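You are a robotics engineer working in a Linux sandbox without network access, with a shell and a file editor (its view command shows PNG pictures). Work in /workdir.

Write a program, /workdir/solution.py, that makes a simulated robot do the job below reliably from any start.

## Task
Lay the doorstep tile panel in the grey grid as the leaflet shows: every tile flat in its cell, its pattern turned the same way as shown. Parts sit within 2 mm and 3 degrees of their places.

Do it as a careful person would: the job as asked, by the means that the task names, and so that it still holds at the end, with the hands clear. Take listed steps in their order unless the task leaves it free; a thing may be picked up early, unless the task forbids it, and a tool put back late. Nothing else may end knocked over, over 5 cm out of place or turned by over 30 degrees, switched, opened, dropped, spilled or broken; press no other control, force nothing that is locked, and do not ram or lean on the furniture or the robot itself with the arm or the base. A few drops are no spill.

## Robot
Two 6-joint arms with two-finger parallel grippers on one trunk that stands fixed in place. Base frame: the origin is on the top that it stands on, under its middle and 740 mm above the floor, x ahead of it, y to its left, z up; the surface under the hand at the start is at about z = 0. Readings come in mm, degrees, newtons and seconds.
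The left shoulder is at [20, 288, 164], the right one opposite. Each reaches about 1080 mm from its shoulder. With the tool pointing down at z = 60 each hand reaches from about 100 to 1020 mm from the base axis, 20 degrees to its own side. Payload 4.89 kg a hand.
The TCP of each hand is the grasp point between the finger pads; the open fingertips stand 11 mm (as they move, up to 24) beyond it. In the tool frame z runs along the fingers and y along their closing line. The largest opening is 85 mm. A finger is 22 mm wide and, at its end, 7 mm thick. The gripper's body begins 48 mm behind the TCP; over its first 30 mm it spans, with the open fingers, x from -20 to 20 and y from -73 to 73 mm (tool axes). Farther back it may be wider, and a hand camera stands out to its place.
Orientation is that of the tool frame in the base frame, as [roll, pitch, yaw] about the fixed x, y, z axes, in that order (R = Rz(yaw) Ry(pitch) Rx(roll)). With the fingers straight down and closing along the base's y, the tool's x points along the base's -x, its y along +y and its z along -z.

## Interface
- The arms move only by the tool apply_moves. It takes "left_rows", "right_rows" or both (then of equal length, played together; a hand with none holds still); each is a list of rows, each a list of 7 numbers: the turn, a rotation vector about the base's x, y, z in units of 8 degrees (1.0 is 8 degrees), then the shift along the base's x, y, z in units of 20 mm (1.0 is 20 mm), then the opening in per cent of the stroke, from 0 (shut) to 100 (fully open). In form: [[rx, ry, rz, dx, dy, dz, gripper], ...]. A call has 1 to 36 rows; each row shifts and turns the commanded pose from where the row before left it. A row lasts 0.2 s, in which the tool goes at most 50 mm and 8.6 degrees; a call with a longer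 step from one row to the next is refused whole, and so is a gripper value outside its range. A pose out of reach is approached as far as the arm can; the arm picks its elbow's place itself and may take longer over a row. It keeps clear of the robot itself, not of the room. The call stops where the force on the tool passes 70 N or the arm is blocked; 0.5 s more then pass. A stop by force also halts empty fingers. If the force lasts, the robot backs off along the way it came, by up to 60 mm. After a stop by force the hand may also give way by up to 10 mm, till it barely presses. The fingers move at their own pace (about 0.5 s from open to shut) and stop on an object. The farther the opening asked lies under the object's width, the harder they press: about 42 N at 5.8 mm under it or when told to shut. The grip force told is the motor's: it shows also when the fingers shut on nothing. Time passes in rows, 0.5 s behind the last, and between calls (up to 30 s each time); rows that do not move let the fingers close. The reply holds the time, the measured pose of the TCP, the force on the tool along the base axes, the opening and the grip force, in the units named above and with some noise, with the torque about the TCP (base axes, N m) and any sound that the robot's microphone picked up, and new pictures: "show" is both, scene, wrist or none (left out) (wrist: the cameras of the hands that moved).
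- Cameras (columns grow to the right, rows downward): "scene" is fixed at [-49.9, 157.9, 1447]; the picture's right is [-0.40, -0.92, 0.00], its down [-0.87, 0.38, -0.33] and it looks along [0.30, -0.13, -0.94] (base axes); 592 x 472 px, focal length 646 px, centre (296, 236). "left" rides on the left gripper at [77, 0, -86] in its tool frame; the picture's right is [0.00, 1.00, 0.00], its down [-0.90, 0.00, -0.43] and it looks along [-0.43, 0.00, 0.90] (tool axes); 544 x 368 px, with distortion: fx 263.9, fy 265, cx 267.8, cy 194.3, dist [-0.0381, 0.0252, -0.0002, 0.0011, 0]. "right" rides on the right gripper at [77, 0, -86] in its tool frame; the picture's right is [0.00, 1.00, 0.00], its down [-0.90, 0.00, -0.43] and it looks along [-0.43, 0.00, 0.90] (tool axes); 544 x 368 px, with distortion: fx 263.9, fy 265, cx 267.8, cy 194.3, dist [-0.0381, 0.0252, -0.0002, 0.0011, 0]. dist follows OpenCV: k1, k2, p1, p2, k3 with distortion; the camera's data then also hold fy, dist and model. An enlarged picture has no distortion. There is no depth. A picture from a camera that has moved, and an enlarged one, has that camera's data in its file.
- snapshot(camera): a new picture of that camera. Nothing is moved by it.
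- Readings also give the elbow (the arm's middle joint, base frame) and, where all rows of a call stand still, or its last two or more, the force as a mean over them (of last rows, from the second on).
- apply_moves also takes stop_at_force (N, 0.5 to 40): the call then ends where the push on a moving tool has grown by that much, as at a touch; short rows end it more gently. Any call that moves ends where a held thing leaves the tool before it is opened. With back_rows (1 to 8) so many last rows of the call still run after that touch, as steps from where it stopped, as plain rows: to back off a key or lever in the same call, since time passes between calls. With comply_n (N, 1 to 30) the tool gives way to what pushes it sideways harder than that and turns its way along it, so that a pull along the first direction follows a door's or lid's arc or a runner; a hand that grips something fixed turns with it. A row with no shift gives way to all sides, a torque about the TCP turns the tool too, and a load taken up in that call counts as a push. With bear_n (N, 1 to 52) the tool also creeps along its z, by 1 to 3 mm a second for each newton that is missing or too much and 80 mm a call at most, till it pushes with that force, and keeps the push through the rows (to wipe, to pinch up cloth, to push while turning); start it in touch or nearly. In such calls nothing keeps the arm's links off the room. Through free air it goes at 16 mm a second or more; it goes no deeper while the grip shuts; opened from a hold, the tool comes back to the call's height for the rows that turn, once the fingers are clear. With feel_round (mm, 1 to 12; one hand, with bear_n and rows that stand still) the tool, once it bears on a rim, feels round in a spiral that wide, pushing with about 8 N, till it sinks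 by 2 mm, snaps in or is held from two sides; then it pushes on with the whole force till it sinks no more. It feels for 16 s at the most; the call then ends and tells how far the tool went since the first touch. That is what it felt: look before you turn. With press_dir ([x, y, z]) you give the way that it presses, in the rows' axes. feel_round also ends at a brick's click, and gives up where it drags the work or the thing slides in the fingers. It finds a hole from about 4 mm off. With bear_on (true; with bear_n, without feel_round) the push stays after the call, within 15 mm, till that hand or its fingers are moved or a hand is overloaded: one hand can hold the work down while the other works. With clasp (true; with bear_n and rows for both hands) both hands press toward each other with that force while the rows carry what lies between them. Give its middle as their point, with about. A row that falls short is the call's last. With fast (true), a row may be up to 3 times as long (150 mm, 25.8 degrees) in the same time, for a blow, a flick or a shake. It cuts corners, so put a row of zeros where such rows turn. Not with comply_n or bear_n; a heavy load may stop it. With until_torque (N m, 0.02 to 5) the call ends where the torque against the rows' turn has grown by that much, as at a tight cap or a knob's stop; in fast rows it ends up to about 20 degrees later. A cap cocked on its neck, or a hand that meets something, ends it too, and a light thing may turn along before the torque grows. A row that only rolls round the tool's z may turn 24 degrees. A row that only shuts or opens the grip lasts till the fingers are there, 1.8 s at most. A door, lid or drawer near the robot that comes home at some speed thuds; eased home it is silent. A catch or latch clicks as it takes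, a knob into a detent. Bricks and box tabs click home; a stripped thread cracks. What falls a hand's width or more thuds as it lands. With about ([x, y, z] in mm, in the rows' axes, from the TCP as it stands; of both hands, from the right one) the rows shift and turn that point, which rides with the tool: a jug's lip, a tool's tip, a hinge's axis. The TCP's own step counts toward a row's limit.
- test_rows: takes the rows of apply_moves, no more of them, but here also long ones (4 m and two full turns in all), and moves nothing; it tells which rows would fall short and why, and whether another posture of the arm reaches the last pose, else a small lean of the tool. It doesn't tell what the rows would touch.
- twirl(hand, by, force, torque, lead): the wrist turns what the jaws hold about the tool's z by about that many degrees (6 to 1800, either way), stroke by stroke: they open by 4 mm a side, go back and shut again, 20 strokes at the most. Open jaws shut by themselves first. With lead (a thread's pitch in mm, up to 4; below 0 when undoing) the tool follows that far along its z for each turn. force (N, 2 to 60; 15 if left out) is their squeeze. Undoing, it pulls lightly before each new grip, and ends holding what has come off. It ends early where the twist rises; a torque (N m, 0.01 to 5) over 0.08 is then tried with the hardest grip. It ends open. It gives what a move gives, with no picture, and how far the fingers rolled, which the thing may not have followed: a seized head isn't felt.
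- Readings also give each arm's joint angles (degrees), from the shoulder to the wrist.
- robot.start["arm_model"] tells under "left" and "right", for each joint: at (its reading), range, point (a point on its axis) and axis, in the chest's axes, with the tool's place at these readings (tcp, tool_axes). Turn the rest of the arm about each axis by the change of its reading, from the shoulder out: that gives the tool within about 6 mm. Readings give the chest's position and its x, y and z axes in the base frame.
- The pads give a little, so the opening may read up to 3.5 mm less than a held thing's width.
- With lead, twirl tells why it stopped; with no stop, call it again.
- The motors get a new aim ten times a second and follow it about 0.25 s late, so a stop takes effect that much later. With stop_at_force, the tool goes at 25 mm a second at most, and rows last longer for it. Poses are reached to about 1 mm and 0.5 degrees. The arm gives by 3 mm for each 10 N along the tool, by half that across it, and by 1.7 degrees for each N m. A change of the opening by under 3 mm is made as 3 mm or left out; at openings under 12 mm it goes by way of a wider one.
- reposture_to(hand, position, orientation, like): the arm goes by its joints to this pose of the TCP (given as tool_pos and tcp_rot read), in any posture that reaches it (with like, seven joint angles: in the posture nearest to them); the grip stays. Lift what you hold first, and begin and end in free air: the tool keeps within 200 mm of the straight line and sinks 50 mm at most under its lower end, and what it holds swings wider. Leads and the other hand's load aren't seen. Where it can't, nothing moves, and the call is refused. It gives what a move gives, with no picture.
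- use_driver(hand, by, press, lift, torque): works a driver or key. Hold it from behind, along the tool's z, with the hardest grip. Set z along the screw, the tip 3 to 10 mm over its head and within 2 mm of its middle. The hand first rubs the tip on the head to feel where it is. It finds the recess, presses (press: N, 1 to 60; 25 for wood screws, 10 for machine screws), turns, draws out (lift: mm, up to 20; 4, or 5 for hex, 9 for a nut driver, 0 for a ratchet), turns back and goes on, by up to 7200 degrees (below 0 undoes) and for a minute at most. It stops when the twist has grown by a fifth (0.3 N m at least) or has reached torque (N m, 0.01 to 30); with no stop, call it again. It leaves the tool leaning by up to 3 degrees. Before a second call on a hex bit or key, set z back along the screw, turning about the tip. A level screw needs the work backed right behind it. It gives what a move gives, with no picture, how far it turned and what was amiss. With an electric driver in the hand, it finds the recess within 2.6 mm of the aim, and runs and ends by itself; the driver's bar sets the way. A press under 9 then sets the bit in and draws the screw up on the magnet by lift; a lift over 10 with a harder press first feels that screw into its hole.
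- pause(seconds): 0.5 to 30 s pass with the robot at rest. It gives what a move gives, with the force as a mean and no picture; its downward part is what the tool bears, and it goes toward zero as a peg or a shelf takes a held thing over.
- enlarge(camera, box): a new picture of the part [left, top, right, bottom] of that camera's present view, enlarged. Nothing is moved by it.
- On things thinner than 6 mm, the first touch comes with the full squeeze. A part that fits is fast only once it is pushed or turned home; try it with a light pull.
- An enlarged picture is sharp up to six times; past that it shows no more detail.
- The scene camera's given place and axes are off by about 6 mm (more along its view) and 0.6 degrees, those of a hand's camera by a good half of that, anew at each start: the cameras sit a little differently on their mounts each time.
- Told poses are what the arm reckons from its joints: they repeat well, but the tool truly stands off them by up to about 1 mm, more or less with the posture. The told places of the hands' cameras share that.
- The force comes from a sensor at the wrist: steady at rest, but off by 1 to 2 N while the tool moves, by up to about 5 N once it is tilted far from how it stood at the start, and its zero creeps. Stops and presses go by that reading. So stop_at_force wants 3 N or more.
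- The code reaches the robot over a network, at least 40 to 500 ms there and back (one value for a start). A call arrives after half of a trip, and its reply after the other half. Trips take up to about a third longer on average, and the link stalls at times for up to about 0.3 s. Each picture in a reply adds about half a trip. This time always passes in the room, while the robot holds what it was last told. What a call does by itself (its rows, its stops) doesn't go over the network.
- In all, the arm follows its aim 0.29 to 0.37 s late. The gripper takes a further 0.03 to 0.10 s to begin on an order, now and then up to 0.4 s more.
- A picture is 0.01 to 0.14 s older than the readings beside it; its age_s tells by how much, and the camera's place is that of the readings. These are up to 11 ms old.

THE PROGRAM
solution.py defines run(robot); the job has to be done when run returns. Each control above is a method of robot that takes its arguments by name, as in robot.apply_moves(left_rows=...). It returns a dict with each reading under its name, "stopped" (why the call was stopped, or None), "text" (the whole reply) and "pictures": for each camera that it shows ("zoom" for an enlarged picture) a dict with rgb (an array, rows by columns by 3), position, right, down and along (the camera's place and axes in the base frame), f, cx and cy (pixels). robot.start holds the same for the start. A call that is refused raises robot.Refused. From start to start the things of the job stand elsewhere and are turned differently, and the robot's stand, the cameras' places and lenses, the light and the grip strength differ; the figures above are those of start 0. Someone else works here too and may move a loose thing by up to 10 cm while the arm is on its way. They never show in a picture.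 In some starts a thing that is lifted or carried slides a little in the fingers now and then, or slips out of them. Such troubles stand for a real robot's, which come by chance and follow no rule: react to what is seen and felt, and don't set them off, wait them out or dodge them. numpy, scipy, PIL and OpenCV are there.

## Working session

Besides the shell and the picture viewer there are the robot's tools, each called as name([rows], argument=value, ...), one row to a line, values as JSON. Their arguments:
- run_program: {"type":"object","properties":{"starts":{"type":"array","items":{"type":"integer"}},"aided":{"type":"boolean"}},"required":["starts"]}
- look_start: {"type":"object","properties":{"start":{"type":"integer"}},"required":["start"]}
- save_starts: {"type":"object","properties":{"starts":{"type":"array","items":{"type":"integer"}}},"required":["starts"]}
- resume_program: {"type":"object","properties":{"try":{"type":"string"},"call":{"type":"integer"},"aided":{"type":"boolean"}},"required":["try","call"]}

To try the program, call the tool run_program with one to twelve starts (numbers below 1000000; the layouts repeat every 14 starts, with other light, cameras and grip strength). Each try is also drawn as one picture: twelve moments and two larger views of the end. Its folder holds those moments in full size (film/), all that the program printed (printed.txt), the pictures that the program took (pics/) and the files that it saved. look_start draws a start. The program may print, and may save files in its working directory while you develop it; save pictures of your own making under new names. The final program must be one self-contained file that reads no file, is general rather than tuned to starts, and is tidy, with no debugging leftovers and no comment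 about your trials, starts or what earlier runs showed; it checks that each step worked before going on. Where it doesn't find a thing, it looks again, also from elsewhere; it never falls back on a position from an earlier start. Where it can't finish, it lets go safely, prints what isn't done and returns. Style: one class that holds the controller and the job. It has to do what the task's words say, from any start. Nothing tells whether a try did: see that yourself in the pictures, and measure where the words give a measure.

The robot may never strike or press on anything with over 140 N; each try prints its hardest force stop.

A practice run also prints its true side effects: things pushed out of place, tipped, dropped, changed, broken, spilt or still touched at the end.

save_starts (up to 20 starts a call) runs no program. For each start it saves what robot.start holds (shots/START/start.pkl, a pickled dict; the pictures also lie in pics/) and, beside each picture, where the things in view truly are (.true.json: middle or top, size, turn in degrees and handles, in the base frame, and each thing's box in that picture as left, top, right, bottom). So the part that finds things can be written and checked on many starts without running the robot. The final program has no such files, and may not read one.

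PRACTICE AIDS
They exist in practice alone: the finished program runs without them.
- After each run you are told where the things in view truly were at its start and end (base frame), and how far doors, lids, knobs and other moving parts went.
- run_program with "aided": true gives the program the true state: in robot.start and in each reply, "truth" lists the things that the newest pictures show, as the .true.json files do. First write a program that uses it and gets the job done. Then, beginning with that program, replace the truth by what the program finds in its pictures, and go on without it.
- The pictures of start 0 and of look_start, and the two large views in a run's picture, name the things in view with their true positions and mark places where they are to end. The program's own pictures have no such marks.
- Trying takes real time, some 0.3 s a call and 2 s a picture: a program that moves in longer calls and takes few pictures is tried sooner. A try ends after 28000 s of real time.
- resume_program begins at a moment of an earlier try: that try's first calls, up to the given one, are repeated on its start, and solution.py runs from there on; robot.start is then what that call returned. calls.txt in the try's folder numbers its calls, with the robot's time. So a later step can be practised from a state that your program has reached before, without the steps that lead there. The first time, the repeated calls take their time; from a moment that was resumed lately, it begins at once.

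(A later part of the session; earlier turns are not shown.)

```bash
cd /workdir/dev; cat e_job.py
```

```text
    # ----------------------------------------------------------- planning
    def grasp_pose(self, tile, grip, lean):
        """The tool pose whose open fingertips straddle a tile down to its underside."""
        opening = SHAPES[tile.kind].width + FINGER_ROOM
        tool = tool_pose(0, 0, 0, grip, lean) @ pose(np.sign(lean) * 6, 0, 5 - finger_reach(opening))
        return tile.pose @ raised(tool, -THICKNESS - fingertip_height(tool, opening))

    def hindrance(self, tile, tool):
        """How far above that pose the things around a tile would stop the open fingers."""
        opening = SHAPES[tile.kind].width + FINGER_ROOM
        sides = np.outer((1, -1), opening / 2 + np.array([0, 4.5, 9])).ravel()
        heights = finger_reach(opening) - np.arange(0, 30, 6)
        points = place(tool, list(itertools.product((-11, 0, 11), sides, heights)))
        return max((self.relief(points, 1.5, tile) - points[:, 2]).max(), 0)

    def room(self, hand, tools, opening):
        """The clearance of these poses once the other hand is parked."""
        return self.clearance(hand, tools, opening, self.parking(OTHER[hand]))

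    def safe(self, hand, tools, opening):
        return self.room(hand, tools, opening) > 0

    def seat_poses(self, hand, kind, cell, in_hand, margin=0):
        """The safe tool poses that put a tile, held in that way, into a cell."""
        seats = same_looks(self.grid[hand] @ cell, SHAPES[kind].period)
        tools = np.array(seats) @ np.linalg.inv(in_hand)
        return list(tools[self.room(hand, tools, SHAPES[kind].width + FINGER_ROOM) > margin])

    def plan_grasp(self, tile, cell, hand, grip, lean):
        """One way to grasp a tile, or None. A direct one serves to lay it, the others to move it."""
        tool = self.grasp_pose(tile, grip, lean)
        room = self.room(hand, [tool, raised(tool, 25), tool @ pose(z=-LOOK_BACK)],
                         SHAPES[tile.kind].width + FINGER_ROOM).min()
        hindrance = self.hindrance(tile, tool) if room > 0 else np.inf
        if hindrance > (2.5 if on_table(tile) else THICKNESS - 3):
            return None
        seats = []
        if lean == 0 and on_table(tile) and (hand, grip, lean) not in self.shunned:
            seats = self.seat_poses(hand, tile.kind, cell, np.linalg.inv(tool) @ tile.pose, 15)[:1]
        stops = [self.unwound(hand, stop) for stop in [self.tool(hand), tool, *seats]]
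        ways = np.abs(np.diff(stops, axis=0)).sum(0)
        effort = ways[:2].sum() + 2 * ways[3] + 400 * LEANS.index(lean) + 200 * hindrance + 50 * max(10 - room, 0)
        effort += (0 if seats else 2000) + (0 if self.parked(OTHER[hand]) else 500)
        return SimpleNamespace(hand=hand, way=(hand, grip, lean), tool=tool, room=room,
                               direct=bool(seats), effort=effort)

    def plan_grasps(self, tile, cell, leans=LEANS):
        ways = itertools.product(self.grid, SHAPES[tile.kind].grips, leans)
        return filter(None, (self.plan_grasp(tile, cell, *way) for way in ways))

    def press_pose(self, point, yaw, lean=0):
        """The tool pose that sets the lowest part of the shut fingertips on a point."""
        return tool_pose(*point, yaw, lean) @ pose(np.sign(lean) * FINGER_WIDTH / 2, 0, -finger_reach(0))

    def free_shifts(self, tile):
        """The shifts along which a tile can slide to open table, the shortest first."""
        rim, shifts = place(tile.pose, SHAPES[tile.kind].points), []
        stands = np.array([self.base[hand][:2] for hand in SIDE] + [(0, 0)])

        def from_stands(points):
            return np.linalg.norm(points[:, None, :2] - stands, axis=-1).min()

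        for heading in range(0, 360, 15):
            for length in range(8, 200, 8):
                shift = pose(yaw=heading)[:3, 0] * length
                if self.relief(rim + shift, 1, tile).any() or from_stands(rim + shift) < min(from_stands(rim), 90):
                    break
                if length % DRAG_STROKE == 0 and not self.relief(rim + shift, 5, tile).any():
                    shifts.append(shift)
        return sorted(shifts, key=np.linalg.norm)

    def plan_drags(self, tile, cell):
        """Ways (hand, tool pose on the tile, shift) to drag a tile to where it can be grasped."""
        middle = place(tile.pose, SHAPES[tile.kind].corners.mean(0))
        presses = []
        for lean, yaw, hand in itertools.product((*LEANS, 60), range(0, 360, 15), self.grid):
            press = self.press_pose(middle, yaw, lean)
            press[:2, 3] -= press[:2, 2] * SHAPES[tile.kind].width / 4  # toward the near edge
            room = self.room(hand, [press, raised(press, 25), press @ pose(z=-LOOK_BACK)], 30).min()
            if room > 0:
                presses.append((abs(lean) / 20 - min(room, 15) + 2 * self.random.random(), hand, press))
        presses.sort(key=lambda option: option[0])
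        others = self.loose
        for shift in self.free_shifts(tile) if presses else []:
            self.forget(tile)
            useful = all(any(self.plan_grasps(tile_at(tile.kind, pose(*part * shift) @ tile.pose), cell))
                         for part in (1, 0.7))
            self.loose = others
            for _, hand, press in presses if useful else []:
                if self.safe(hand, straight(press, pose(*shift) @ press, 15), 30).all():
                    yield hand, press, shift

    # ----------------------------------------------------------- handling
    def touch_down(self, hand, goal, beyond=4.0):
        """Lowers the tool, at the end slowly, till it touches; gives the fingertips' height."""
        slow = raised(goal, 4)
        poses = [*straight(self.tool(hand), slow, 5), *straight(slow, raised(goal, -beyond), 1)]
        if self.play(hand, poses, stop_at_force=TOUCH_FORCE):
            return None
        return fingertip_height(self.tool(hand), self.width(hand))

    def settle(self, hand, goal, good):
        """The arm lands a little differently each time: bobs up and down till it lands well."""
        for attempt in range(25):
            tool = self.tool(hand)
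            turned_well, placed_well = good(tool, 1 + attempt / 12)
            if turned_well and placed_well:
                return
            aim, lifted = tool.copy(), raised(tool, 2)
            aim[:3, 3] += 0.7 * (goal - tool)[:3, 3]
            if not turned_well:
                aim[:3, :3] = goal[:3, :3]
                lifted = lifted @ pose(yaw=0.7 * (-1) ** attempt, pitch=0.5)
            if not self.play(hand, [lifted, *straight(raised(aim, 2), aim, 0.7)]):
                return

    def withdraw(self, hand):
        """Draws the fingers back to where the camera sees what they have left."""
        tool = raised(self.tool(hand), 20)
        self.play(hand, [*straight(self.tool(hand), tool, 7), *straight(tool, tool @ pose(z=20 - LOOK_BACK), 25)])

    def holding(self, hand):
        held = self.held[hand]
        return held is not None and abs(self.width(hand) - SHAPES[held.kind].width + 1) < 3.5

    def let_go(self, hand):
        """Opens the fingers and draws them back; gives the tile's pose as it was left."""
        if not self.holding(hand):
            print(f"Lost hold of a tile ({self.held[hand].kind}).")
        held, self.held[hand] = self.held[hand], None
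        left = self.tool(hand) @ held.in_hand
        self.last_seen = left[:3, 3]
        self.set_opening(hand, SHAPES[held.kind].width + 8)
        self.withdraw(hand)
        return left

    def put_down(self, hand):
        """Lowers the held tile onto whatever is under it and lets it go."""
        if self.holding(hand):
            height = (self.tool(hand) @ self.held[hand].in_hand)[2, 3] - THICKNESS
            self.touch_down(hand, raised(self.tool(hand), -height))
        return self.let_go(hand)

    def approach(self, hand, tile, tool):
        """Brings the hand near a tile and measures that anew; gives None if either fails."""
        self.park(OTHER[hand])
        descent = [raised(tool, height) for height in (25, 4, -3)]
        if not (self.go(hand, tool @ pose(z=-LOOK_BACK)) and self.in_reach(hand, descent)):
            return None
        found = self.examine(hand, tile)
        if found is None:
            self.last_seen = tile.pose[:3, 3]
        return found

    def pick(self, tile, cell, plan):
        """Takes a tile up; gives the plan as it was carried out, or None if the hand is empty."""
        hand, shape, expected = plan.hand, SHAPES[tile.kind], plan.tool
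        self.opening[hand] = shape.width + FINGER_ROOM
        tile = self.approach(hand, tile, plan.tool)
        plan = tile and self.plan_grasp(tile, cell, *plan.way)
        if not plan or not close(plan.tool, expected, 20, 20):
            return None
        self.slide(hand, raised(plan.tool, 25), rest=0)
        touched = self.touch_down(hand, plan.tool, 4 if on_table(tile) else 0) is not None
        short = self.tool(hand)[2, 3] - plan.tool[2, 3]
        if (not touched or abs(short) > 4) if on_table(tile) else short > THICKNESS - 2:
            self.withdraw(hand)
            return None
        frame = raised(tile.pose, short) if on_table(tile) else tile.pose
        growth = fingertip_height(plan.tool, self.width(hand)) - fingertip_height(plan.tool, shape.width)
        tool = raised(plan.tool, short + growth + (THICKNESS - SHALLOW_GRIP if plan.direct else 1.2))
        self.slide(hand, tool)
        self.settle(hand, tool, lambda now, slack: (True, abs(now[2, 3] - tool[2, 3]) < 0.3 * slack))
        self.forget(tile)
        return plan if self.lift(hand, tile.kind, frame) else None

    def lift(self, hand, kind, frame):
        """Shuts the fingers on the tile between them and raises it; tells whether they hold it."""
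        shape = SHAPES[kind]
        self.set_opening(hand, shape.width - SQUEEZE)
        in_hand = np.linalg.inv(self.tool(hand)) @ frame
        balls = np.c_[place(in_hand, spine(kind, 7)), np.full(7, 0.7 * shape.width)]
        self.held[hand] = SimpleNamespace(kind=kind, in_hand=in_hand, balls=balls)
        if self.holding(hand):
            lowest = place(frame, shape.corners)[:, 2].min() - THICKNESS
            self.slide(hand, raised(self.tool(hand), max(carry_height(kind) - lowest, 15)), 7)
        if not self.holding(hand):
            self.let_go(hand)
        return self.holding(hand)

    def stage(self, hand, cell, spare_room=0):
        """Sets the held tile down on open table, where it can be taken up for laying; gives its pose."""
        held = self.held[hand]
        now = self.tool(hand) @ held.in_hand
        level = pose(z=THICKNESS, yaw=coordinates(now)[3])
        spots = level_points([(130, -500), (470, 500)], 0, 20).reshape(-1, 3)
        spots = spots[(self.relief(spots, 30) == 0) & (np.hypot(*(spots - now[:3, 3]).T[:2]) > 35)]
        options = [(np.linalg.norm(spot - now[:3, 3]) + abs(turn), pose(*spot, turn) @ level)
                   for spot in spots for turn in (0, 45, -45, 90, -90)]
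        refusals = 0
        for _, frame in sorted(options, key=lambda option: option[0]):
            tile, tool = tile_at(held.kind, frame), frame @ np.linalg.inv(held.in_hand)
            stops = [tool, raised(tool, 25), tool @ pose(z=-LOOK_BACK)]
            if (self.relief(place(frame, SHAPES[held.kind].points), 22 + spare_room).any()
                    or self.room(hand, stops, STROKE).min() <= spare_room
                    or not any(plan.direct and plan.room > 10 for plan in self.plan_grasps(tile, cell, [0]))):
                continue
            refusals += 1
            if self.go(hand, raised(tool, carry_height(held.kind))) or refusals == 5 or not self.holding(hand):
                break
        if not self.holding(hand):
            self.let_go(hand)
            return None
        frame = self.put_down(hand)
        if held.kind in TILES:
            self.loose.append(tile_at(held.kind, frame))
        return frame

    def rub(self, hand, press, shifts, force, unless_under=0.0):
        """Feels for a tile with the shut fingertips and, pressed on it, slides through the shifts.

        Gives the last height of the fingertips, or None if they met nothing.
        """
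        opening, self.opening[hand], height = self.opening[hand], 0.0, None
        if self.go(hand, raised(press, 25)):
            self.set_opening(hand, 0)
            height = self.touch_down(hand, press, fingertip_height(press, 0) - THICKNESS + 3)
            if height is not None and height > unless_under:
                start = self.tool(hand)
                self.play(hand, [start] * 5 + [pose(*shift) @ start for shift in shifts],
                          bear_n=force, press_dir=[0, 0, -1])
                height = fingertip_height(self.tool(hand), 0)
            self.withdraw(hand)
        self.set_opening(hand, opening)
        return height

    def drag(self, tile, cell):
        """Drags a tile that the fingers can't get around one stroke toward where they can."""
        for hand, press, shift in itertools.islice(self.plan_drags(tile, cell), 4):
            self.opening[hand] = 30.0
            found = self.approach(hand, tile, press)
            if found and distance(found.pose, tile.pose) < 6:
                shift = shift * DRAG_STROKE / np.linalg.norm(shift)
                self.rub(hand, press, np.outer(np.linspace(0, 1, 10), shift), DRAG_FORCE)
                self.forget(found)
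                self.last_seen = found.pose[:3, 3] + shift
                self.examine(hand, tile_at(tile.kind, pose(*shift) @ found.pose))
            if not any(other is tile for other in self.loose):
                return
        self.remeasure(tile)

    def take_standing(self, hand, kind, frame):
        """Takes up a tile that stands on edge by its faces; tells whether the hand holds it."""
        under_jaws = place(frame, level_points([(-12, -32), (13, 33)], 0, 4))
        height = max(self.relief(under_jaws, 2).max(), frame[2, 3]) + 3 + finger_reach(THICKNESS)
        tools = [tool_pose(*frame[:2, 3], height, coordinates(frame)[3] + grip) for grip in TWO_WAYS]
        self.opening[hand] = STANDING_OPENING
        for tool in self.by_turn(hand, tools):
            if self.safe(hand, tool, STANDING_OPENING)[0] and self.park(OTHER[hand]) \
                    and self.go(hand, raised(tool, 40)):
                if self.slide(hand, tool, 3, stop_at_force=TOUCH_FORCE):
                    return self.lift(hand, kind + ON_EDGE, frame)
                self.withdraw(hand)
                break
        return False

    def push_over(self, hand, frame):
        """Pushes a tile that stands on open table over toward its y, with the shut fingertips."""
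        start = self.press_pose(place(frame, (0, -21, 4)), coordinates(self.tool(hand) @ FINGERS_DOWN)[3])
        self.set_opening(hand, 0)
        if self.go(hand, raised(start, 28)) and self.slide(hand, start, 3, stop_at_force=TOUCH_FORCE):
            self.slide(hand, pose(*frame[:2, 1] * 30, 8) @ start, 3, stop_at_force=DRAG_FORCE)
        self.withdraw(hand)
        self.set_opening(hand, STANDING_OPENING)

    def recover_standing(self, kind, cell):
        """Looks for a lost tile that stands on edge and lays it on open table; tells whether it took one."""
        def step_behind(frame):
            return sum(self.relief(place(frame, (0, 20, 0)), margin) for margin in range(0, 100, 5))

        hands = sorted(self.grid, key=lambda hand: -SIDE[hand] * self.last_seen[1])
        for frame, hand in itertools.product(self.find_standing(hands[0], kind)[:4], hands):
            frame = max(same_looks(frame, 180), key=step_behind)  # its back is to the step that tipped it
            if self.take_standing(hand, kind, frame):
                if (frame := self.stage(hand, cell, 25)) is not None:
                    self.push_over(hand, frame)
                return True
        return False

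    # ------------------------------------------------------------- laying
    def measure_held(self, hand):
        """Measures how the tile sits in the fingers; tells whether it could."""
        held = self.held[hand]
        expected = self.tool(hand) @ held.in_hand
        view = self.look_closely(hand, held.kind, expected, 8)
        fit = fit_shape([view], SHAPES[held.kind], expected, IN_HAND, (3, 2, 1.2, 1), feet=True)
        if fit.support > 0.75:
            held.in_hand = np.linalg.inv(view.tool) @ fit.pose
        return fit.support > 0.75

    def insert(self, hand, cell):
        """Lowers the held tile into the mouth of its cell; tells whether it got there."""
        held = self.held[hand]
        over, mouth = carry_height(held.kind) - CELL_FLOOR, RIB_HEIGHT + 2.5
        tools = self.by_turn(hand, self.seat_poses(hand, held.kind, cell, held.in_hand))
        if not any(self.holding(hand) and self.go(hand, raised(tool, over)) for tool in tools):
            return False
        for height in (over, mouth):
            if not self.holding(hand):
                return False
            seat = self.sight_grid(hand) @ cell
            clear = self.measure_held(hand)
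            seat = nearest_turn(seat, self.tool(hand) @ held.in_hand, SHAPES[held.kind].period)
            tool = seat @ np.linalg.inv(held.in_hand)
            clear = clear and self.safe(hand, tool, self.opening[hand])[0]
            if clear and height == over:
                clear = (self.slide(hand, raised(tool, THICKNESS + 4))
                         and self.slide(hand, raised(tool, mouth), 2, stop_at_force=TOUCH_FORCE))
            if not clear:
                self.slide(hand, raised(self.tool(hand), over - mouth), 7)
                return False

        def good(now, slack):
            shifts = corner_shifts(held.kind, now @ held.in_hand, seat)
            mean = shifts.mean(0)
            return np.abs(shifts - mean).max() < 0.25 * slack, np.hypot(*mean[:2]) < 0.3 * slack

        self.settle(hand, raised(tool, mouth), good)
        if self.holding(hand):
            depth = self.tool(hand)[2, 3] - tool[2, 3] + 1
            self.slide(hand, raised(self.tool(hand), -depth), 0.5, stop_at_force=TOUCH_FORCE)
        return True

    def inspect(self, hand, kind, seat):
        """A close view of a cell, and how well it shows its tile lying flat there (0 to 1)."""
        view = self.look_closely(hand, kind, seat, 12)
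        view.tiles = []
        fit = fit_shape([view], SHAPES[kind], seat, IN_SEAT, (2, 1.2, 1))
        return view, fit.support * (fit.shown > 0.5 and aside(kind, fit.pose, seat) < 1.6)

    def press_home(self, hand, kind, frame, seat, radius, by_an_end=False):
        """Presses on a tile and, if it stands too high, rubs it toward its seat and round in circles.

        Tells whether its middle is then as low as a seated tile's; gives None if the cell holds no tile.
        """
        points = spine(kind, 3) + SHAPES[kind].corners.mean(0) / 2
        misses = (place(seat, points) - place(frame, points)) * (1, 1, 0)
        askew = by_an_end and np.linalg.norm(misses[0] - misses[2]) > 1.5
        spot = np.linalg.norm(misses, axis=1).argmax() if askew else 1
        presses = [self.press_pose(place(frame, points[spot]), yaw) for yaw in range(0, 360, 45)]
        presses = self.by_turn(hand, [press for press in presses
                                      if self.safe(hand, [press, raised(press, 25)], self.width(hand)).all()])
        circles = np.c_[np.tile(disc(0, 0, radius)[::6], (2, 1)), np.zeros(16)]
        shifts = np.r_[np.outer(np.linspace(0, 1, 6), misses[spot]), misses[spot] + circles, [misses[spot]]]
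        low, high = self.grid[hand][2, 3] + SEATED + np.array(FELT_FLAT)
        height = self.rub(hand, presses[0], shifts, RUB_FORCE, high) if presses else None
        if height is None or not low < height < low + THICKNESS:
            return None
        return height < high and not askew

    def bed_in(self, hand, kind, cell):
        """Beds a tile in its cell; tells whether it is both felt and seen to lie right."""
        felt_flat = False
        for attempt, radius in enumerate(RUB_CIRCLES):
            seat = self.sight_grid(hand) @ cell
            view, likeness = self.inspect(hand, kind, seat)
            if felt_flat and likeness > 0.6:
                return True
            frame = None if likeness > 0.9 else self.triangulate(view, kind, [raised(seat, 3)])
            frame = seat if frame is None else nearest_turn(frame, seat, SHAPES[kind].period)
            if aside(kind, frame, seat) > 12:
                frame = seat
            felt_flat = self.press_home(hand, kind, frame, seat, radius, attempt % 2 == 1)
            if felt_flat is None:
                break
            if felt_flat and (likeness > 0.9 or kind == "triangle"):  # it fits its cell in one way only
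                return True
        return False

    # ------------------------------------------------------------ the job
    def prepare(self):
        """Finds leaflet, grid and tiles and calibrates the cameras; tells whether work can begin."""
        for hand in SIDE:
            self.rise(hand)
        for hand in SIDE:
            self.park(hand)
        for hand, y, lean in (("left", 0, -5), ("right", -80, 5), ("left", 80, 5), ("right", 0, -5)):
            self.park(OTHER[hand])
            if self.go(hand, self.aimed(hand, np.array([540.0, y, 40]), 480, 0, lean)):
                if self.find_leaflet(self.look(hand)):
                    break
        if not any(self.find_grid(hand, (x, side * y)) for x, y in SURVEY_SPOTS for hand, side in SIDE.items()):
            return False
        for hand, side in SIDE.items():
            if any(self.calibrate(hand, reach) for reach in (240, 280, 220)):
                for x, y in SURVEY_SPOTS:
                    self.survey(hand, (x, side * y), 450, TILES)
        if self.grid:
            self.search(TILES)
        return bool(self.grid)

    def choose(self, kind, cell, tried):
        """The loose tile and the plan that promise most; a plan of None means to drag it."""
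        options = []
        for tile in self.loose:
            if tile.kind == kind:
                for plan in [*self.plan_grasps(tile, cell), None]:
                    way = plan and plan.way
                    failures = sum(way == other and distance(tile.pose, frame) < 20 for other, frame in tried)
                    effort = (plan.effort if plan else 7000) + 2500 * failures - (0 if on_table(tile) else 8000)
                    options.append((effort, tile, plan))
        return min(options, key=lambda option: option[0])[1:] if options else (None, None)

    def lay(self, kind, cell):
        """Gets a tile of that kind into a cell; tells whether it was found to lie right there."""
        tried, self.shunned, searched_in_vain = [], [], False
        for _ in range(ATTEMPTS):
            if not searched_in_vain:
                self.search([kind])
                if self.missing(kind) > 0 and self.last_seen is not None and self.recover_standing(kind, cell):
                    continue
                searched_in_vain = self.missing(kind) > 0
            tile, plan = self.choose(kind, cell, tried)
            if tile is None or len(self.shunned) == 3:
                break
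            tried.append((plan and plan.way, tile.pose))
            if len(tried) == 1 and alike(tile, tile_at(kind, self.site @ cell), 8, 15):
                self.forget(tile)
                if self.mend(min(self.grid, key=self.parked), kind, cell):
                    return True
            elif plan is None:
                self.drag(tile, cell)
            elif plan := self.pick(tile, cell, plan):
                hand = plan.hand
                if not (plan.direct and self.insert(hand, cell)) and self.holding(hand):
                    if plan.direct:
                        self.shunned.append(plan.way)
                    self.stage(hand, cell)
                elif distance(self.let_go(hand), self.site @ cell) < 30 and self.bed_in(hand, kind, cell):
                    return True
        return False

    def mend(self, hand, kind, cell):
        """Goes to a tile that lies about in its cell and beds it in; tells whether that worked."""
        self.last_seen = (self.site @ cell)[:3, 3]
        return self.peer(hand, self.last_seen, 190, SHAPES[kind].radius) and self.bed_in(hand, kind, cell)

    def check_panel(self):
        """Looks at every laid tile once more, feels the doubtful ones and strikes off the wrong ones."""
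        hand = min(self.grid, key=self.parked)
        self.peer(hand, self.site[:3, 3], 270, 130)
        grid = self.sight_grid(hand)
        doubtful = [tile for tile in self.laid
                    if tile.kind == "triangle" or self.inspect(hand, tile.kind, grid @ tile.cell)[1] < 0.8]
        for tile in doubtful:
            seat = grid @ tile.cell
            felt_flat = tile.kind == "triangle" and self.press_home(hand, tile.kind, seat, seat, RUB_CIRCLES[0])
            if not (felt_flat or self.mend(hand, tile.kind, tile.cell)):
                self.laid = [other for other in self.laid if other is not tile]

    def open_cells(self):
        return [(kind, cell) for kind, cell in PANEL if not any(tile.cell is cell for tile in self.laid)]

    def work(self):
        """Fills the cells in the leaflet's order, then checks them and mends what is amiss."""
        if not self.prepare():
            print("The grid could not be found and measured.")
            return
        most, fruitless = 0, 0
        while self.open_cells() and fruitless < FRUITLESS_ROUNDS:
            for kind, cell in self.open_cells():
                if not self.lay(kind, cell):
                    break
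                self.laid.append(SimpleNamespace(kind=kind, pose=self.site @ cell, cell=cell))
            self.check_panel()
            fruitless += len(self.laid) <= most
            most = max(most, len(self.laid))

    def clear_hands(self):
        for hand in SIDE:
            if self.held[hand] is not None:
                self.put_down(hand)
        for hand in SIDE:
            if not self.park(hand):
                self.rise(hand)

    def run(self):
        for part in (self.work, self.clear_hands):
            try:
                part()
            except (self.robot.Refused, ValueError, cv2.error) as trouble:
                print("Had to break off:", trouble)
        if self.open_cells():
            print("Not laid:", ", ".join(kind for kind, _ in self.open_cells()))


def run(robot):
    TileLayer(robot).run()
```

```bash
cd /workdir/dev; cat d_see.py
```

```text
    # ------------------------------------------------------------ finding
    def evidence(self, view):
        if view.hand not in self.wood:
            table = level_points(WORK_AREA, 0, 10)
            self.wood[view.hand] = np.median(sample(view, tints(view.image), table)[visible(view, table)], 0)
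        return colour_evidence(view.image, self.wood[view.hand])

    def off_grid(self, points):
        """How far points lie outside the grid and its lugs."""
        points = place(np.linalg.inv(self.site), points)
        return -np.maximum(signed_depth(GRID.faces, points), signed_depth(GRID_LUGS, points))

    def relief(self, points, margin, without=None):
        """The height of the highest thing that lies within a margin of each point."""
        heights = RIB_TOP * (self.off_grid(points) < margin)
        for tile in self.loose + self.laid:
            if tile is not without:
                heights = np.maximum(heights, tile.pose[2, 3] * (depth_in(tile, points) > -margin))
        return heights

    def forget(self, tile):
        self.loose = [other for other in self.loose if other is not tile]

    def scan(self, view, kinds, height, area=WORK_AREA, pixel=2.0):
        """Sightings, the best first, of these kinds of things with tops about at that height."""
        points = level_points(area, height, pixel)
        eye = view.camera[:3, 3]
        seen = np.linalg.norm(points[..., :2] - eye[:2], axis=-1) < 1.5 * (eye[2] - height)
        seen &= ((points[..., :2] >= WORK_AREA[0]) & (points[..., :2] <= WORK_AREA[1])).all(-1)
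        seen[seen] = visible(SimpleNamespace(**{**vars(view), "tiles": []}), points[seen])
        if not seen.any():
            return []
        maps = {colour: sample(view, image, points) * seen for colour, image in self.evidence(view).items()}
        if self.site is not None:
            on_grid = self.off_grid(points) < 4
            maps["black"] *= ~on_grid | (height > TABLE_TILE_TOP)
            maps["ground"] = np.where(on_grid, seen, maps["ground"])
        matches = []
        for kind in kinds:
            if kind == "triangle" and height > TABLE_TILE_TOP:  # its gloss can look as grey as the grid
                found = outline_matches(kind, sample(view, view.image, points), seen, pixel)
            else:
                found = best_matches(kind, maps, pixel)
            matches += [(kind, *match) for match in found]
        matches.sort(key=lambda match: -match[1])
        return [tile_at(kind, pose(*points[row, column], yaw)) for kind, _, row, column, yaw in matches]

    def best_fit(self, view, kind, guesses, spread):
        """The best fit of a tile's edges from these guesses."""
        if kind == "triangle":  # its dark walls can make it look shifted or turned
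            back = guesses[0][:3, 3] - view.camera[:3, 3]
            shifts = np.eye(4), pose(*back[:2] / back[2] * -4)
            turns = [pose(0, -4.3) @ pose(yaw=yaw) @ pose(0, 4.3) for yaw in (0, 135, -135)]
            guesses = [shift @ guess @ turn for turn in turns for shift in shifts for guess in guesses]
        fits = []
        for guess in guesses:
            fits.append(fit_shape([view], SHAPES[kind], guess, spread, (5, 3.5, 2.5, 1.5, 1), feet=True))
            if fits[-1].support > 0.92 and fits[-1].shown > 0.5:
                break
        return max(fits, key=lambda fit: fit.support * (fit.shown > 0.5), default=None)

    def triangulate(self, view, kind, guesses):
        """The pose of a tile that lies anyhow, from this view and one from a little aside; or None."""
        first = self.best_fit(view, kind, guesses, ANYHOW)
        across = view.tool[:2, 1] * np.clip(distance(view.camera, first.pose) / 3, 50, 90)
        if first.support < 0.7 or first.shown < 0.5 \
                or not any(self.go(view.hand, pose(*side * across, 5) @ view.tool) for side in (1, -1)):
            return None
        other = self.look_closely(view.hand, kind, first.pose, 30)
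        second = self.best_fit(other, kind, [first.pose, *guesses], ANYHOW)
        second = nearest_turn(second.pose, first.pose, SHAPES[kind].period)
        fit = fit_shape([view, other], SHAPES[kind], first.pose, ANYHOW, (2, 2, 1.5, 1),
                        feet=True, hints=[first.pose, second])
        return fit.pose if fit.support > 0.75 else None

    def impossible(self, tile):
        """Whether a tile would sink into the table, the grid or a tile that is more surely there."""
        rim = SHAPES[tile.kind].points
        under = place(tile.pose, np.r_[rim, rim / 2] - (0, 0, THICKNESS))
        floor = CELL_FLOOR * (self.off_grid(under) < -4)
        coloured = [other for other in self.loose if other.kind != "triangle"]
        for other in self.laid + coloured * (tile.kind == "triangle"):
            floor = np.maximum(floor, other.pose[2, 3] * (depth_in(other, under) > 3))
        return (floor - under[:, 2]).max() > 4.5

    def is_laid(self, view, tile):
        """Whether what the view shows is just one of the laid tiles."""
        return any(alike(seen_at(other.pose[2, 3], view, tile), other, 6, 12) for other in self.laid)

    def examine(self, hand, guess):
        """Measures the tile that should lie there and notes it; gives None if none is seen."""
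        kind, shape, frame = guess.kind, SHAPES[guess.kind], None
        self.forget(guess)
        view = self.look_closely(hand, kind, guess.pose, 25)
        sightings = self.scan(view, [kind], guess.pose[2, 3], around(guess.pose, shape.radius + 45), 1.2)
        starts = [tile.pose for tile in sightings if distance(tile.pose, guess.pose) < shape.radius + 10]
        starts = starts[:2] + [guess.pose]
        if on_table(guess):
            fit = self.best_fit(view, kind, starts, ON_TABLE)
            if fit.support > 0.8 and fit.shown > 0.5:
                frame = fit.pose
        if frame is None and self.last_seen is not None:
            frame = self.triangulate(view, kind, starts)
        if frame is None:
            return None
        tile = tile_at(kind, nearest_turn(frame, guess.pose, shape.period))
        if on_table(tile):
            tile = seen_at(THICKNESS, view, tile)
        if self.impossible(tile) or self.is_laid(view, tile):
            return None
        self.loose = [other for other in self.loose if not collide(tile, other)] + [tile]
        return tile

    def remeasure(self, tile):
        """Measures a tile once more, from nearby and from any side."""
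        self.last_seen = tile.pose[:3, 3]
        for hand in sorted(self.grid, key=lambda hand: -SIDE[hand] * self.last_seen[1]):
            if self.peer(hand, self.last_seen, 170, SHAPES[tile.kind].radius, 0.25):
                self.examine(hand, tile)
                return

    def survey(self, hand, spot, reach, kinds, chance=0.0):
        """Looks around a spot and examines each new thing that looks like one of these tiles."""
        if not self.peer(hand, (*spot[:2], 0), reach, 0.44 * reach, chance):
            return
        view = self.look(hand)
        sightings = self.scan(view, kinds, THICKNESS)
        if self.last_seen is not None:  # a tile may have come to lie on something
            area = around(pose(*spot[:2]), 0.5 * reach)
            sightings += self.scan(view, kinds, RIB_TOP + THICKNESS, area, reach / 220)
        for sighting in sightings:
            known = self.is_laid(view, sighting) or any(alike(sighting, tile, 15, 20) for tile in self.loose)
            if not known and self.missing(sighting.kind) > -2:
                self.examine(hand, sighting)

    def missing(self, kind):
        """How many tiles of a kind are neither laid nor known to lie somewhere."""
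        return sum(other == kind for other, _ in PANEL) - sum(tile.kind == kind for tile in self.loose + self.laid)

    def search(self, kinds):
        """Looks for missing tiles, first where one was last seen, then everywhere."""
        tours = [((x, side * y), 450) for x, y in SURVEY_SPOTS for side in (1, -1)]
        if self.last_seen is not None:
            near = [(self.last_seen, reach) for reach in (240, 300, 240, 300)]
            tours = near + tours + [(self.site[:3, 3], 280)] * 3
        for number, (spot, reach) in enumerate(tours):
            kinds = [kind for kind in kinds if self.missing(kind) > 0]
            if not kinds:
                break
            hands = sorted(self.grid, key=lambda hand: -SIDE[hand] * spot[1])
            either = reach < 450 and abs(spot[1]) < 250
            self.survey(hands[number % len(hands) if either else 0], spot, reach, kinds, 0.25 * (number > 0))

    def find_standing(self, hand, kind, pixel=1.6):
        """Where a tile seems to stand on edge near where one was last seen, the likeliest place first."""
        spot = np.r_[self.last_seen[:2], THICKNESS]
        self.park(OTHER[hand])
        tools = [self.aimed(hand, spot, 300, yaw, -20) for yaw in range(0, 360, 45)]
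        tools.sort(key=lambda tool: self.unwound(hand, tool)[3])
        views = [self.look(hand) for tool in tools if self.go(hand, tool)]
        table = level_points(around(pose(*spot), 180), 0, pixel)
        relief, seen = self.relief(table, 2), [visible(view, table + (0, 0, 20)) for view in views]

        def from_all_sides(images, heights):
            points = table + np.multiply.outer(heights, (0, 0, 1))
            values = [shown * sample(view, image, points) for view, image, shown in zip(views, images, seen)]
            return sum(values) / np.maximum(sum(seen), max(0.85 * len(views), 4))

        edges = [edge_strength(view.image) for view in views]
        edges_at = functools.cache(lambda height: from_all_sides(edges, height) * (height > relief + 2))
        dark = from_all_sides([self.evidence(view)["dark"] for view in views], relief / 2 + THICKNESS)
        sightings, found = [], []
        for foot, yaw, scores in standing_scores(kind, edges_at, pixel):
            scores = scores * (dark if kind == "triangle" else 1)
            x, y, _ = table.reshape(-1, 3)[scores.argmax()]
            sightings.append((scores.max(), x, y, foot + THICKNESS, yaw))
        for score, *values in sorted(sightings, reverse=True):
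            if score > 0.12 and all(distance(pose(*values), other) > 25 for other in found):
                found.append(pose(*values))
        return found

    def find_leaflet(self, view):
        """Locates the leaflet's lower edge by its white margin against the wood around it."""
        across, up = LEAFLET_WIDTH / 2 - 4, np.linspace(10, 200, 12)
        margin = np.r_[[(4, y, 0) for y in np.linspace(-across, across, 24)],
                       [(x, side * across, 0) for x in up for side in (1, -1)]]
        outward = np.r_[[(-1, 0, 0)] * 24, [(0, side, 0) for _ in up for side in (1, -1)]]
        lean = pose(pitch=LEAFLET_LEAN - 90)
        marks = place(lean, [margin, margin + 12 * outward])
        white = cv2.GaussianBlur(self.evidence(view)["white"], (0, 0), 1)

        def best_of(xs, ys, yaws):
            shifts, found = np.array(list(itertools.product(xs, ys, [0]))), []
            for yaw in yaws:
                inside, outside = shifts[:, None] + place(pose(yaw=yaw), marks)[:, None]
                score = (sample(view, white, inside) - sample(view, white, outside, 1.0)).clip(0).mean(1)
                found.append((score.max(), *shifts[score.argmax(), :2], yaw))
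            return max(found)

        _, x, y, yaw = best_of(np.arange(380, 720, 5), np.arange(-300, 300, 7), np.arange(-16, 17, 2))
        score, x, y, yaw = best_of(x + np.arange(-8, 9), y + np.arange(-12, 13), yaw + np.arange(-2, 2.1, 0.5))
        if score > 0.6:
            self.leaflet = pose(x, y, 0, yaw) @ lean
        return score > 0.6

    def apparent_grid(self, view, area):
        """Where a camera that isn't calibrated yet shows the grid (maybe too high or low), or None."""
        guesses = (sighting.pose @ pose(x, y, 3) for rise in (0, 8, -8, 14, -14)
                   for sighting in self.scan(view, ["grid"], RIB_TOP - 3 + rise, area, 3.5)[:1]
                   for x, y in itertools.product((0, 6, -6), repeat=2))
        fit = self.best_fit(view, "grid", guesses, UNCALIBRATED)
        return fit.pose if fit and fit.support > CALIBRATION_SUPPORT and fit.shown > 0.5 else None

    def find_grid(self, hand, spot):
        if self.peer(hand, (*spot, 0), 450, 200):
            if (found := self.apparent_grid(self.look(hand), WORK_AREA)) is not None:
                self.site = pose(*found[:2, 3], RIB_TOP, coordinates(found)[3])
        return self.site is not None

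    def calibrate(self, hand, reach):
        """Measures the grid, and how the camera sits on the hand, from several sides."""
        views, hints = [], []
        self.park(OTHER[hand])
        for yaw, lean in ((0, 0), (90, 10), (0, 30), (-90, 10), (45, -10), (-45, -10), (135, 20)):
            tool = self.aimed(hand, self.site[:3, 3], reach, SIDE[hand] * yaw, lean)
            if len(views) < 4 and self.go(hand, tool):
                view = self.look(hand)
                if (found := self.apparent_grid(view, around(self.site, 200))) is not None:
                    views.append(view)
                    hints.append(nearest_turn(found, self.site, GRID.period))
        if len(views) < 3:
            return False
        rough = fit_shape(views, GRID, self.site, (20, 20, 2, 3, 0.1, 0.1), (1.5, 3, 2, 1.5),
                          mount_spread=MOUNT_SPREAD, hints=hints)
        crest = self.feel_frame(hand, rough.pose) if rough.support > CALIBRATION_SUPPORT else None
        if crest is None:
            return False
        fine = fit_shape(views, GRID, raised(rough.pose, crest - rough.pose[2, 3]),
                         (2, 2, 0.01, 1, 0.05, 0.05), (2, 1.2, 1), mount_spread=MOUNT_SPREAD)
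        if fine.support > CALIBRATION_SUPPORT:
            self.site = self.grid[hand] = fine.pose
            self.mount_error[hand] = rough.mount @ fine.mount
        return fine.support > CALIBRATION_SUPPORT

    def feel_frame(self, hand, grid):
        """The height of the grid's frame, felt with the fingertips on one of its long bars."""
        for side, yaw in itertools.product((1, -1), (90, -90)):
            touch = grid @ tool_pose(0, side * 83, finger_reach(STROKE), yaw)
            if self.clearance(hand, touch, STROKE)[0] > 0 and self.go(hand, raised(touch, 25)):
                height = self.touch_down(hand, touch)
                self.slide(hand, raised(self.tool(hand), 40))
                if height is not None and abs(height - grid[2, 3]) < 4:
                    return height
        return None

    def sight_grid(self, hand):
        """The grid as seen from here, which is free of the errors of arm and camera mount."""
        view, held = self.look(hand), self.held[hand]
        if held is not None:
            view.tiles.append(tile_at(held.kind, view.tool @ held.in_hand))
        fit = fit_shape([view], panel_shape(self.laid), self.grid[hand], GRID_NEARBY, (3, 2, 1.2, 1))
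        return fit.pose if fit.support > 0.6 else self.grid[hand]
```

```bash
cd /workdir/dev; cat c_robot.py
```

```text
class TileLayer:
    """Drives both arms and lays the panel."""

    def __init__(self, robot):
        self.robot, self.reading = robot, robot.start
        model, chest = robot.start["arm_model"], np.array(robot.start["chest position"])
        axes = np.array(robot.start["chest axes"])
        self.base = {hand: chest + model[hand]["point"][0] @ axes for hand in SIDE}
        self.joint_range = {hand: np.delete(model[hand]["range"], 2, 0) for hand in SIDE}
        self.lens = {hand: camera_view(robot.start["pictures"][hand]) for hand in SIDE}
        self.nominal_mount = {hand: np.linalg.inv(self.tool(hand)) @ self.lens[hand].told for hand in SIDE}
        self.mount_error = {hand: np.eye(4) for hand in SIDE}
        self.opening = {hand: STROKE for hand in SIDE}
        self.held = {hand: None for hand in SIDE}
        self.wood, self.grid = {}, {}  # as each hand's camera sees them
        self.leaflet = self.site = self.last_seen = None
        self.loose, self.laid = [], []
        self.shunned = []  # ways of holding a tile that didn't get it into the present cell
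        self.random = np.random.default_rng(0)

    # ---------------------------------------------------------- arm model
    def tool(self, hand):
        roll, pitch, yaw = self.reading[hand + "_tcp_rot"]
        return pose(*self.reading[hand + "_tool_pos"], yaw, pitch, roll)

    def width(self, hand):
        return min(self.reading[hand + "_grip_width"], STROKE)

    def posture(self, hand, poses, opening=STROKE):
        """Joint angles and wrapping balls of an arm (elbow up) for each tool pose."""
        side, base = SIDE[hand], self.base[hand]
        poses = np.asarray(poses).reshape(-1, 4, 4)
        up = np.array([0.0, 0.0, 1.0])
        along = poses[:, :3, 2]
        centre = poses[:, :3, 3] - WRIST_TO_TCP * along - base
        radius = np.hypot(centre[:, 0], centre[:, 1])
        swing = np.arctan2(centre[:, 1], centre[:, 0]) + side * np.arcsin(
            np.minimum(WRIST_OFFSET / radius, 1))
        ahead = np.stack([np.cos(swing), np.sin(swing), 0 * swing], -1)
        inward = -side * np.cross(up, ahead)
        link = -side * np.cross(along, inward)
        link /= np.linalg.norm(link, axis=-1, keepdims=True)
        wrist = centre - WRIST_LINK * link
        out, high = (wrist * ahead).sum(-1), wrist[:, 2]
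        bend = (out ** 2 + high ** 2 - UPPER_ARM ** 2 - FOREARM ** 2) / (2 * UPPER_ARM * FOREARM)
        elbow = np.arccos(np.clip(bend, -1, 1))
        shoulder = np.arctan2(out, high) - np.arctan2(
            FOREARM * np.sin(elbow), UPPER_ARM + FOREARM * np.cos(elbow))
        joints = np.degrees(np.stack([
            -side * swing, shoulder, elbow,
            shoulder + elbow + np.arctan2(link[:, 2], (link * ahead).sum(-1)),
            np.arccos(np.clip((along * inward).sum(-1), -1, 1)),
            -side * np.arctan2((link * poses[:, :3, 1]).sum(-1), -(link * poses[:, :3, 0]).sum(-1)),
        ], -1))
        low, top = self.joint_range[hand].T
        angles_left = np.c_[joints - low - 3, top - 3 - joints, joints[:, 2] - 14, 70 - abs(joints[:, 4] - 90)]
        slack = np.minimum(3 * angles_left.min(1), radius - WRIST_OFFSET - 15)

        def chain(start, end, count, size):
            points = np.stack([start + t * (end - start) for t in np.linspace(0, 1, count)], 1)
            return np.concatenate([base + points, np.full((len(poses), count, 1), size)], -1)

        knee = UPPER_ARM * (np.sin(shoulder)[:, None] * ahead + np.cos(shoulder)[:, None] * up)
        wrist_root = wrist - (WRIST_OFFSET - FOREARM_OFFSET) * inward
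        arm = SimpleNamespace(
            joints=joints, slack=np.where(slack > -9, slack, -np.inf),
            shoulder=chain(40 * inward, 158 * inward, 4, 61),
            upper=chain(UPPER_ARM_OFFSET * inward, UPPER_ARM_OFFSET * inward + knee, 11, 52),
            elbow=chain(knee + 20 * inward, knee + 147 * inward, 4, 58),
            forearm=chain(knee + FOREARM_OFFSET * inward, wrist_root - 20 * inward, 10, 43),
            wrist=np.concatenate([chain(wrist_root, wrist - 35 * inward, 3, 42),
                                  chain(wrist - 10 * link, wrist + 62 * link, 3, 42)], 1),
            hand=carried(poses, hand_balls(opening)))
        arm.links = np.concatenate([arm.shoulder, arm.upper, arm.elbow, arm.forearm, arm.wrist], 1)
        return arm

    def pedestal(self, hand):
        x, y, _ = self.base[hand]
        rings = [(5, 76), (45, 78), (75, 76), (105, 70), (140, 62), (180, 61)]
        return np.array([(x, y, z, radius) for z, radius in rings])

    def arm_balls(self, hand, tool):
        arm = self.posture(hand, tool)
        return np.concatenate([self.pedestal(hand), arm.links[0], arm.hand[0]])

    def boxes(self):
        """The post's bar, and the leaflet with its stand (or wherever they might be)."""
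        bar = pose(*POST_BAR_CENTRE), POST_BAR_HALF
        if self.leaflet is None:
            return [bar, (pose(600, 0, 140), (200, 500, 140))]
        middle = self.leaflet @ pose(LEAFLET_LENGTH / 2, 0, -85)
        return [bar, (middle, (LEAFLET_LENGTH / 2 + 3, LEAFLET_WIDTH / 2, 85))]

    def clearance(self, hand, poses, opening, other_tool=None):
        """For each pose, the room to spare beyond the safety margins (below 0: unsafe)."""
        arm = self.posture(hand, poses, opening)
        end = np.concatenate([arm.wrist, arm.hand], 1)
        moving = np.concatenate([arm.links, arm.hand], 1)
        other = OTHER[hand]
        other_arm = self.arm_balls(other, self.tool(other) if other_tool is None else other_tool)
        gaps = [ball_gaps(end, self.pedestal(hand)) - 21, ball_gaps(end, arm.shoulder) - 16,
                ball_gaps(end, arm.upper) - 42, ball_gaps(arm.hand, arm.forearm) - 24,
                ball_gaps(moving, other_arm) - 42]
        if self.held[hand] is not None:
            load = carried(np.asarray(poses).reshape(-1, 4, 4), self.held[hand].balls)
            gaps.append(ball_gaps(load, self.pedestal(hand)))
            moving = np.concatenate([moving, load], 1)
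        gaps += [ball_gaps(moving, POST_BALLS) - 8, ball_gaps(arm.links, POST_BALLS) - 30]
        gaps += [box_gaps(moving, box, half) - 8 for box, half in self.boxes()]
        if self.leaflet is not None:
            gaps.append(self.leaflet[0, 3] + 210 - (moving[..., 0] + moving[..., 3]).max(1))
        over_table = (end[..., 2] - end[..., 3])[:, 10:].min(1) - 14
        return np.min([*gaps, arm.slack, np.where(over_table > 0, np.inf, over_table)], 0)

    # ------------------------------------------------------------- motion
    def rows(self, hand, poses):
        grip, rows = 100 * self.opening[hand] / STROKE, []
        for last, target in zip([self.tool(hand), *poses], poses):
            shift = target[:3, 3] - last[:3, 3]
            rows.append([*turn_between(last, target) / ROW_TURN, *shift / ROW_SHIFT, grip])
        return np.array(rows).tolist()

    def play(self, hand, poses, rest=2, **options):
        """Runs through the poses and rests for some rows; tells whether nothing stopped it."""
        rows = self.rows(hand, [*poses] + [poses[-1]] * rest)
        for first in range(0, len(rows), MAX_ROWS):
            options[hand + "_rows"] = rows[first:first + MAX_ROWS]
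            self.reading = self.robot.apply_moves(**options)
            if self.reading["stopped"]:
                return False
        return True

    def slide(self, hand, goal, step=25.0, **options):
        return self.play(hand, straight(self.tool(hand), goal, step), **options)

    def set_opening(self, hand, opening):
        self.opening[hand] = float(np.clip(opening, 0, STROKE))
        self.play(hand, [self.tool(hand)])

    def unwound(self, hand, tool):
        """The tool's coordinates, with the yaw counted as the wrist is wound."""
        values = coordinates(tool @ FINGERS_DOWN)
        joints = self.posture(hand, tool).joints[0]
        wound = SIDE[hand] * (joints[5] - joints[0])
        values[3] = wound + wrap(values[3] - wound)
        return values

    def detours(self, hand, start, goal):
        """Ways from start to goal as lists of coordinates, the plainest first. A load stays level."""
        side, leaning = SIDE[hand], self.held[hand] is not None
        hubs = [(330, 120), (330, 330), (220, 150), (400, 500)]
        for lift in (0, 60, 150, HIGH):
            height = min(max(start[2], goal[2]) + lift, max(start[2], goal[2], HIGH))
            ends = [np.r_[stop[:2], height, stop[3:]] for stop in (start, goal)]
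            for chosen in [[]] + [[hub] for hub in hubs] + list(itertools.permutations(hubs, 2)):
                turns = np.linspace(start[3:], goal[3:], len(chosen) + 2)[1:] * (1, leaning, leaning)
                vias = [np.r_[x, side * y, height, turn] for (x, y), turn in zip(chosen, turns)]
                yield [start, *vias, goal]
                yield [start, ends[0], *vias, ends[1], goal]
        spread = np.array([120, 120, 0, 50, 15, 0])
        for _ in range(300):
            vias = [end + spread * self.random.normal(size=6) for end in (start, goal)]
            for via in vias:
                via[2] += self.random.uniform(0, 200)
            yield [start, *vias, goal]

    def underside(self, hand, tool):
        """The height of the lowest corner of the fingertips and of the tile between them."""
        held, height = self.held[hand], fingertip_height(tool, self.width(hand))
        if held is None:
            return height
        return min(height, place(tool @ held.in_hand @ pose(z=-THICKNESS), SHAPES[held.kind].corners)[:, 2].min())

    def route(self, hand, goal):
        """Poses that lead safely to the goal, or None."""
        opening = max(self.opening[hand], self.width(hand))
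        allowed = min(0, self.clearance(hand, self.tool(hand), opening)[0] - 1)
        if self.clearance(hand, goal, opening)[0] < allowed:
            return None
        step, refusals = 45 if self.held[hand] is None else 30, 0
        floor = min(self.underside(hand, self.tool(hand)), self.underside(hand, goal), 3 * THICKNESS) - 1
        for stops in self.detours(hand, self.unwound(hand, self.tool(hand)), self.unwound(hand, goal)):
            path = []
            for start, end in zip(stops, stops[1:]):
                change = end - start
                turn = np.hypot(abs(change[3]) + abs(change[5]), change[4])
                count = max(np.linalg.norm(change[:3]) / step, turn / ROW_TURN)
                path += list(np.linspace(start, end, int(np.ceil(count)) + 1)[1:])
            poses = np.array([tool_pose(*values) for values in path] or [goal])
            winding = np.diff(self.posture(hand, [self.tool(hand), *poses]).joints[:, 5])
            if abs(winding).max() < 90 and self.clearance(hand, poses, opening).min() >= allowed \
                    and all(self.underside(hand, tool) > floor for tool in poses):
                if self.in_reach(hand, poses):
                    return poses
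                refusals += 1
                if refusals == 4:
                    break
        return None

    def in_reach(self, hand, poses):
        """Whether the robot's own guard lets the tool through these poses."""
        poses = poses[::-1][::len(poses) // MAX_ROWS + 1][::-1]
        try:
            reply = self.robot.test_rows(**{hand + "_rows": self.rows(hand, poses)})
        except self.robot.Refused:
            return False
        return "fall short" not in reply["text"]

    def go(self, hand, goal):
        """Moves along a safe route; tells whether the tool arrived."""
        poses = self.route(hand, goal)
        if poses is None:
            return False
        self.play(hand, poses)
        return close(self.tool(hand), goal, 4, 2)

    def parking(self, hand):
        side = SIDE[hand]
        return tool_pose(*self.base[hand][:2] + (380, side * 190), HIGH, side * 45)

    def parked(self, hand):
        return close(self.tool(hand), self.parking(hand), 10, 5)

    def by_turn(self, hand, tools):
        """The tool poses in the order of how little the wrist has to turn."""
        here = self.unwound(hand, self.tool(hand))[3]
        return sorted(tools, key=lambda tool: abs(self.unwound(hand, tool)[3] - here))

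    def park(self, hand):
        return self.parked(hand) or self.go(hand, self.parking(hand))

    def rise(self, hand):
        tool = self.tool(hand)
        self.slide(hand, raised(tool, max(HIGH - tool[2, 3], 0)))

    # ------------------------------------------------------------ cameras
    def furnish(self, view, hand, tool):
        """Tells a view where its camera stands and what may be in its way."""
        width, other = self.width(hand), OTHER[hand]
        arm = self.posture(hand, tool, width)
        view.hand, view.tool, view.camera = hand, tool, view.told @ self.mount_error[hand]
        view.blockers = np.concatenate([arm.links[0], arm.hand[0, 4:11], self.pedestal(hand), POST_BALLS,
                                        self.arm_balls(other, self.tool(other))])
        fingers = [(tool @ pose(0, side * (width / 2 + 7), finger_reach(width) - 25), (12.5, 8, 26))
                   for side in (1, -1)]
        boxes = fingers + self.boxes()[:2 if self.leaflet is not None else 1]
        view.solids = [(box, box_faces(half)) for box, half in boxes]
        view.tiles = [tile_at(tile.kind, raised(tile.pose, -1.5)) for tile in self.laid]
        return view

    def look(self, hand, box=None):
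        if box is None:
            reply = self.robot.snapshot(camera=hand)
        else:
            reply = self.robot.enlarge(camera=hand, box=[float(side) for side in box])
        return self.furnish(camera_view(*reply["pictures"].values()), hand, self.tool(hand))

    def aimed(self, hand, target, reach, yaw, lean):
        """The tool pose that shows the target above the fingers, from that far."""
        tool = tool_pose(0, 0, 0, yaw, lean)
        tool[:3, 3] = target - place(tool @ self.nominal_mount[hand], (0, -0.12 * reach, reach))
        return tool

    def look_closely(self, hand, kind, frame, margin):
        """An enlarged picture of the place where a tile should be."""
        view = self.imagined(hand, self.tool(hand))
        corners = np.r_[SHAPES[kind].corners, SHAPES[kind].corners - (0, 0, THICKNESS)]
        pixels = project(view.camera, view, place(frame, corners))
        size = np.array(view.image.shape[1::-1])
        border = margin * view.focal[0] / distance(view.camera, frame)
        half = ((np.ptp(pixels, axis=0) / 2 + border) / size).max() * size
        if half[0] > 0.4 * size[0]:
            return self.look(hand)
        middle = np.clip((pixels.min(0) + pixels.max(0)) / 2, half, size - half)
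        return self.look(hand, [*np.floor(middle - half).clip(0), *np.floor(middle + half)])

    def imagined(self, hand, tool):
        """The view that the camera would have with the tool at that pose."""
        view = SimpleNamespace(**{**vars(self.lens[hand]), "told": tool @ self.nominal_mount[hand]})
        return self.furnish(view, hand, tool)

    def peer(self, hand, target, reach, radius, chance=0.0):
        """Moves the camera to where it sees most around the target; tells whether it could."""
        spots = np.r_[disc(*target[:2], radius)[::2], disc(*target[:2], radius / 2)[::2]]
        spots = np.c_[spots, np.full(len(spots), target[2])]
        here, options = self.unwound(hand, self.tool(hand)), []
        self.park(OTHER[hand])
        for yaw, lean in itertools.product(range(0, 360, 30), (-10, 5, 20)):
            tool = self.aimed(hand, np.asarray(target, float), reach, yaw, lean)
            if self.clearance(hand, tool, self.opening[hand])[0] > 0:
                share = visible(self.imagined(hand, tool), spots).mean()
                effort = abs(self.unwound(hand, tool)[3] - here[3]) / 4000 + abs(lean - 15) / 1000
                options.append((share - effort + chance * self.random.random(), tool))
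        options.sort(key=lambda option: -option[0])
        return any(self.go(hand, tool) for _, tool in options[:6])
```

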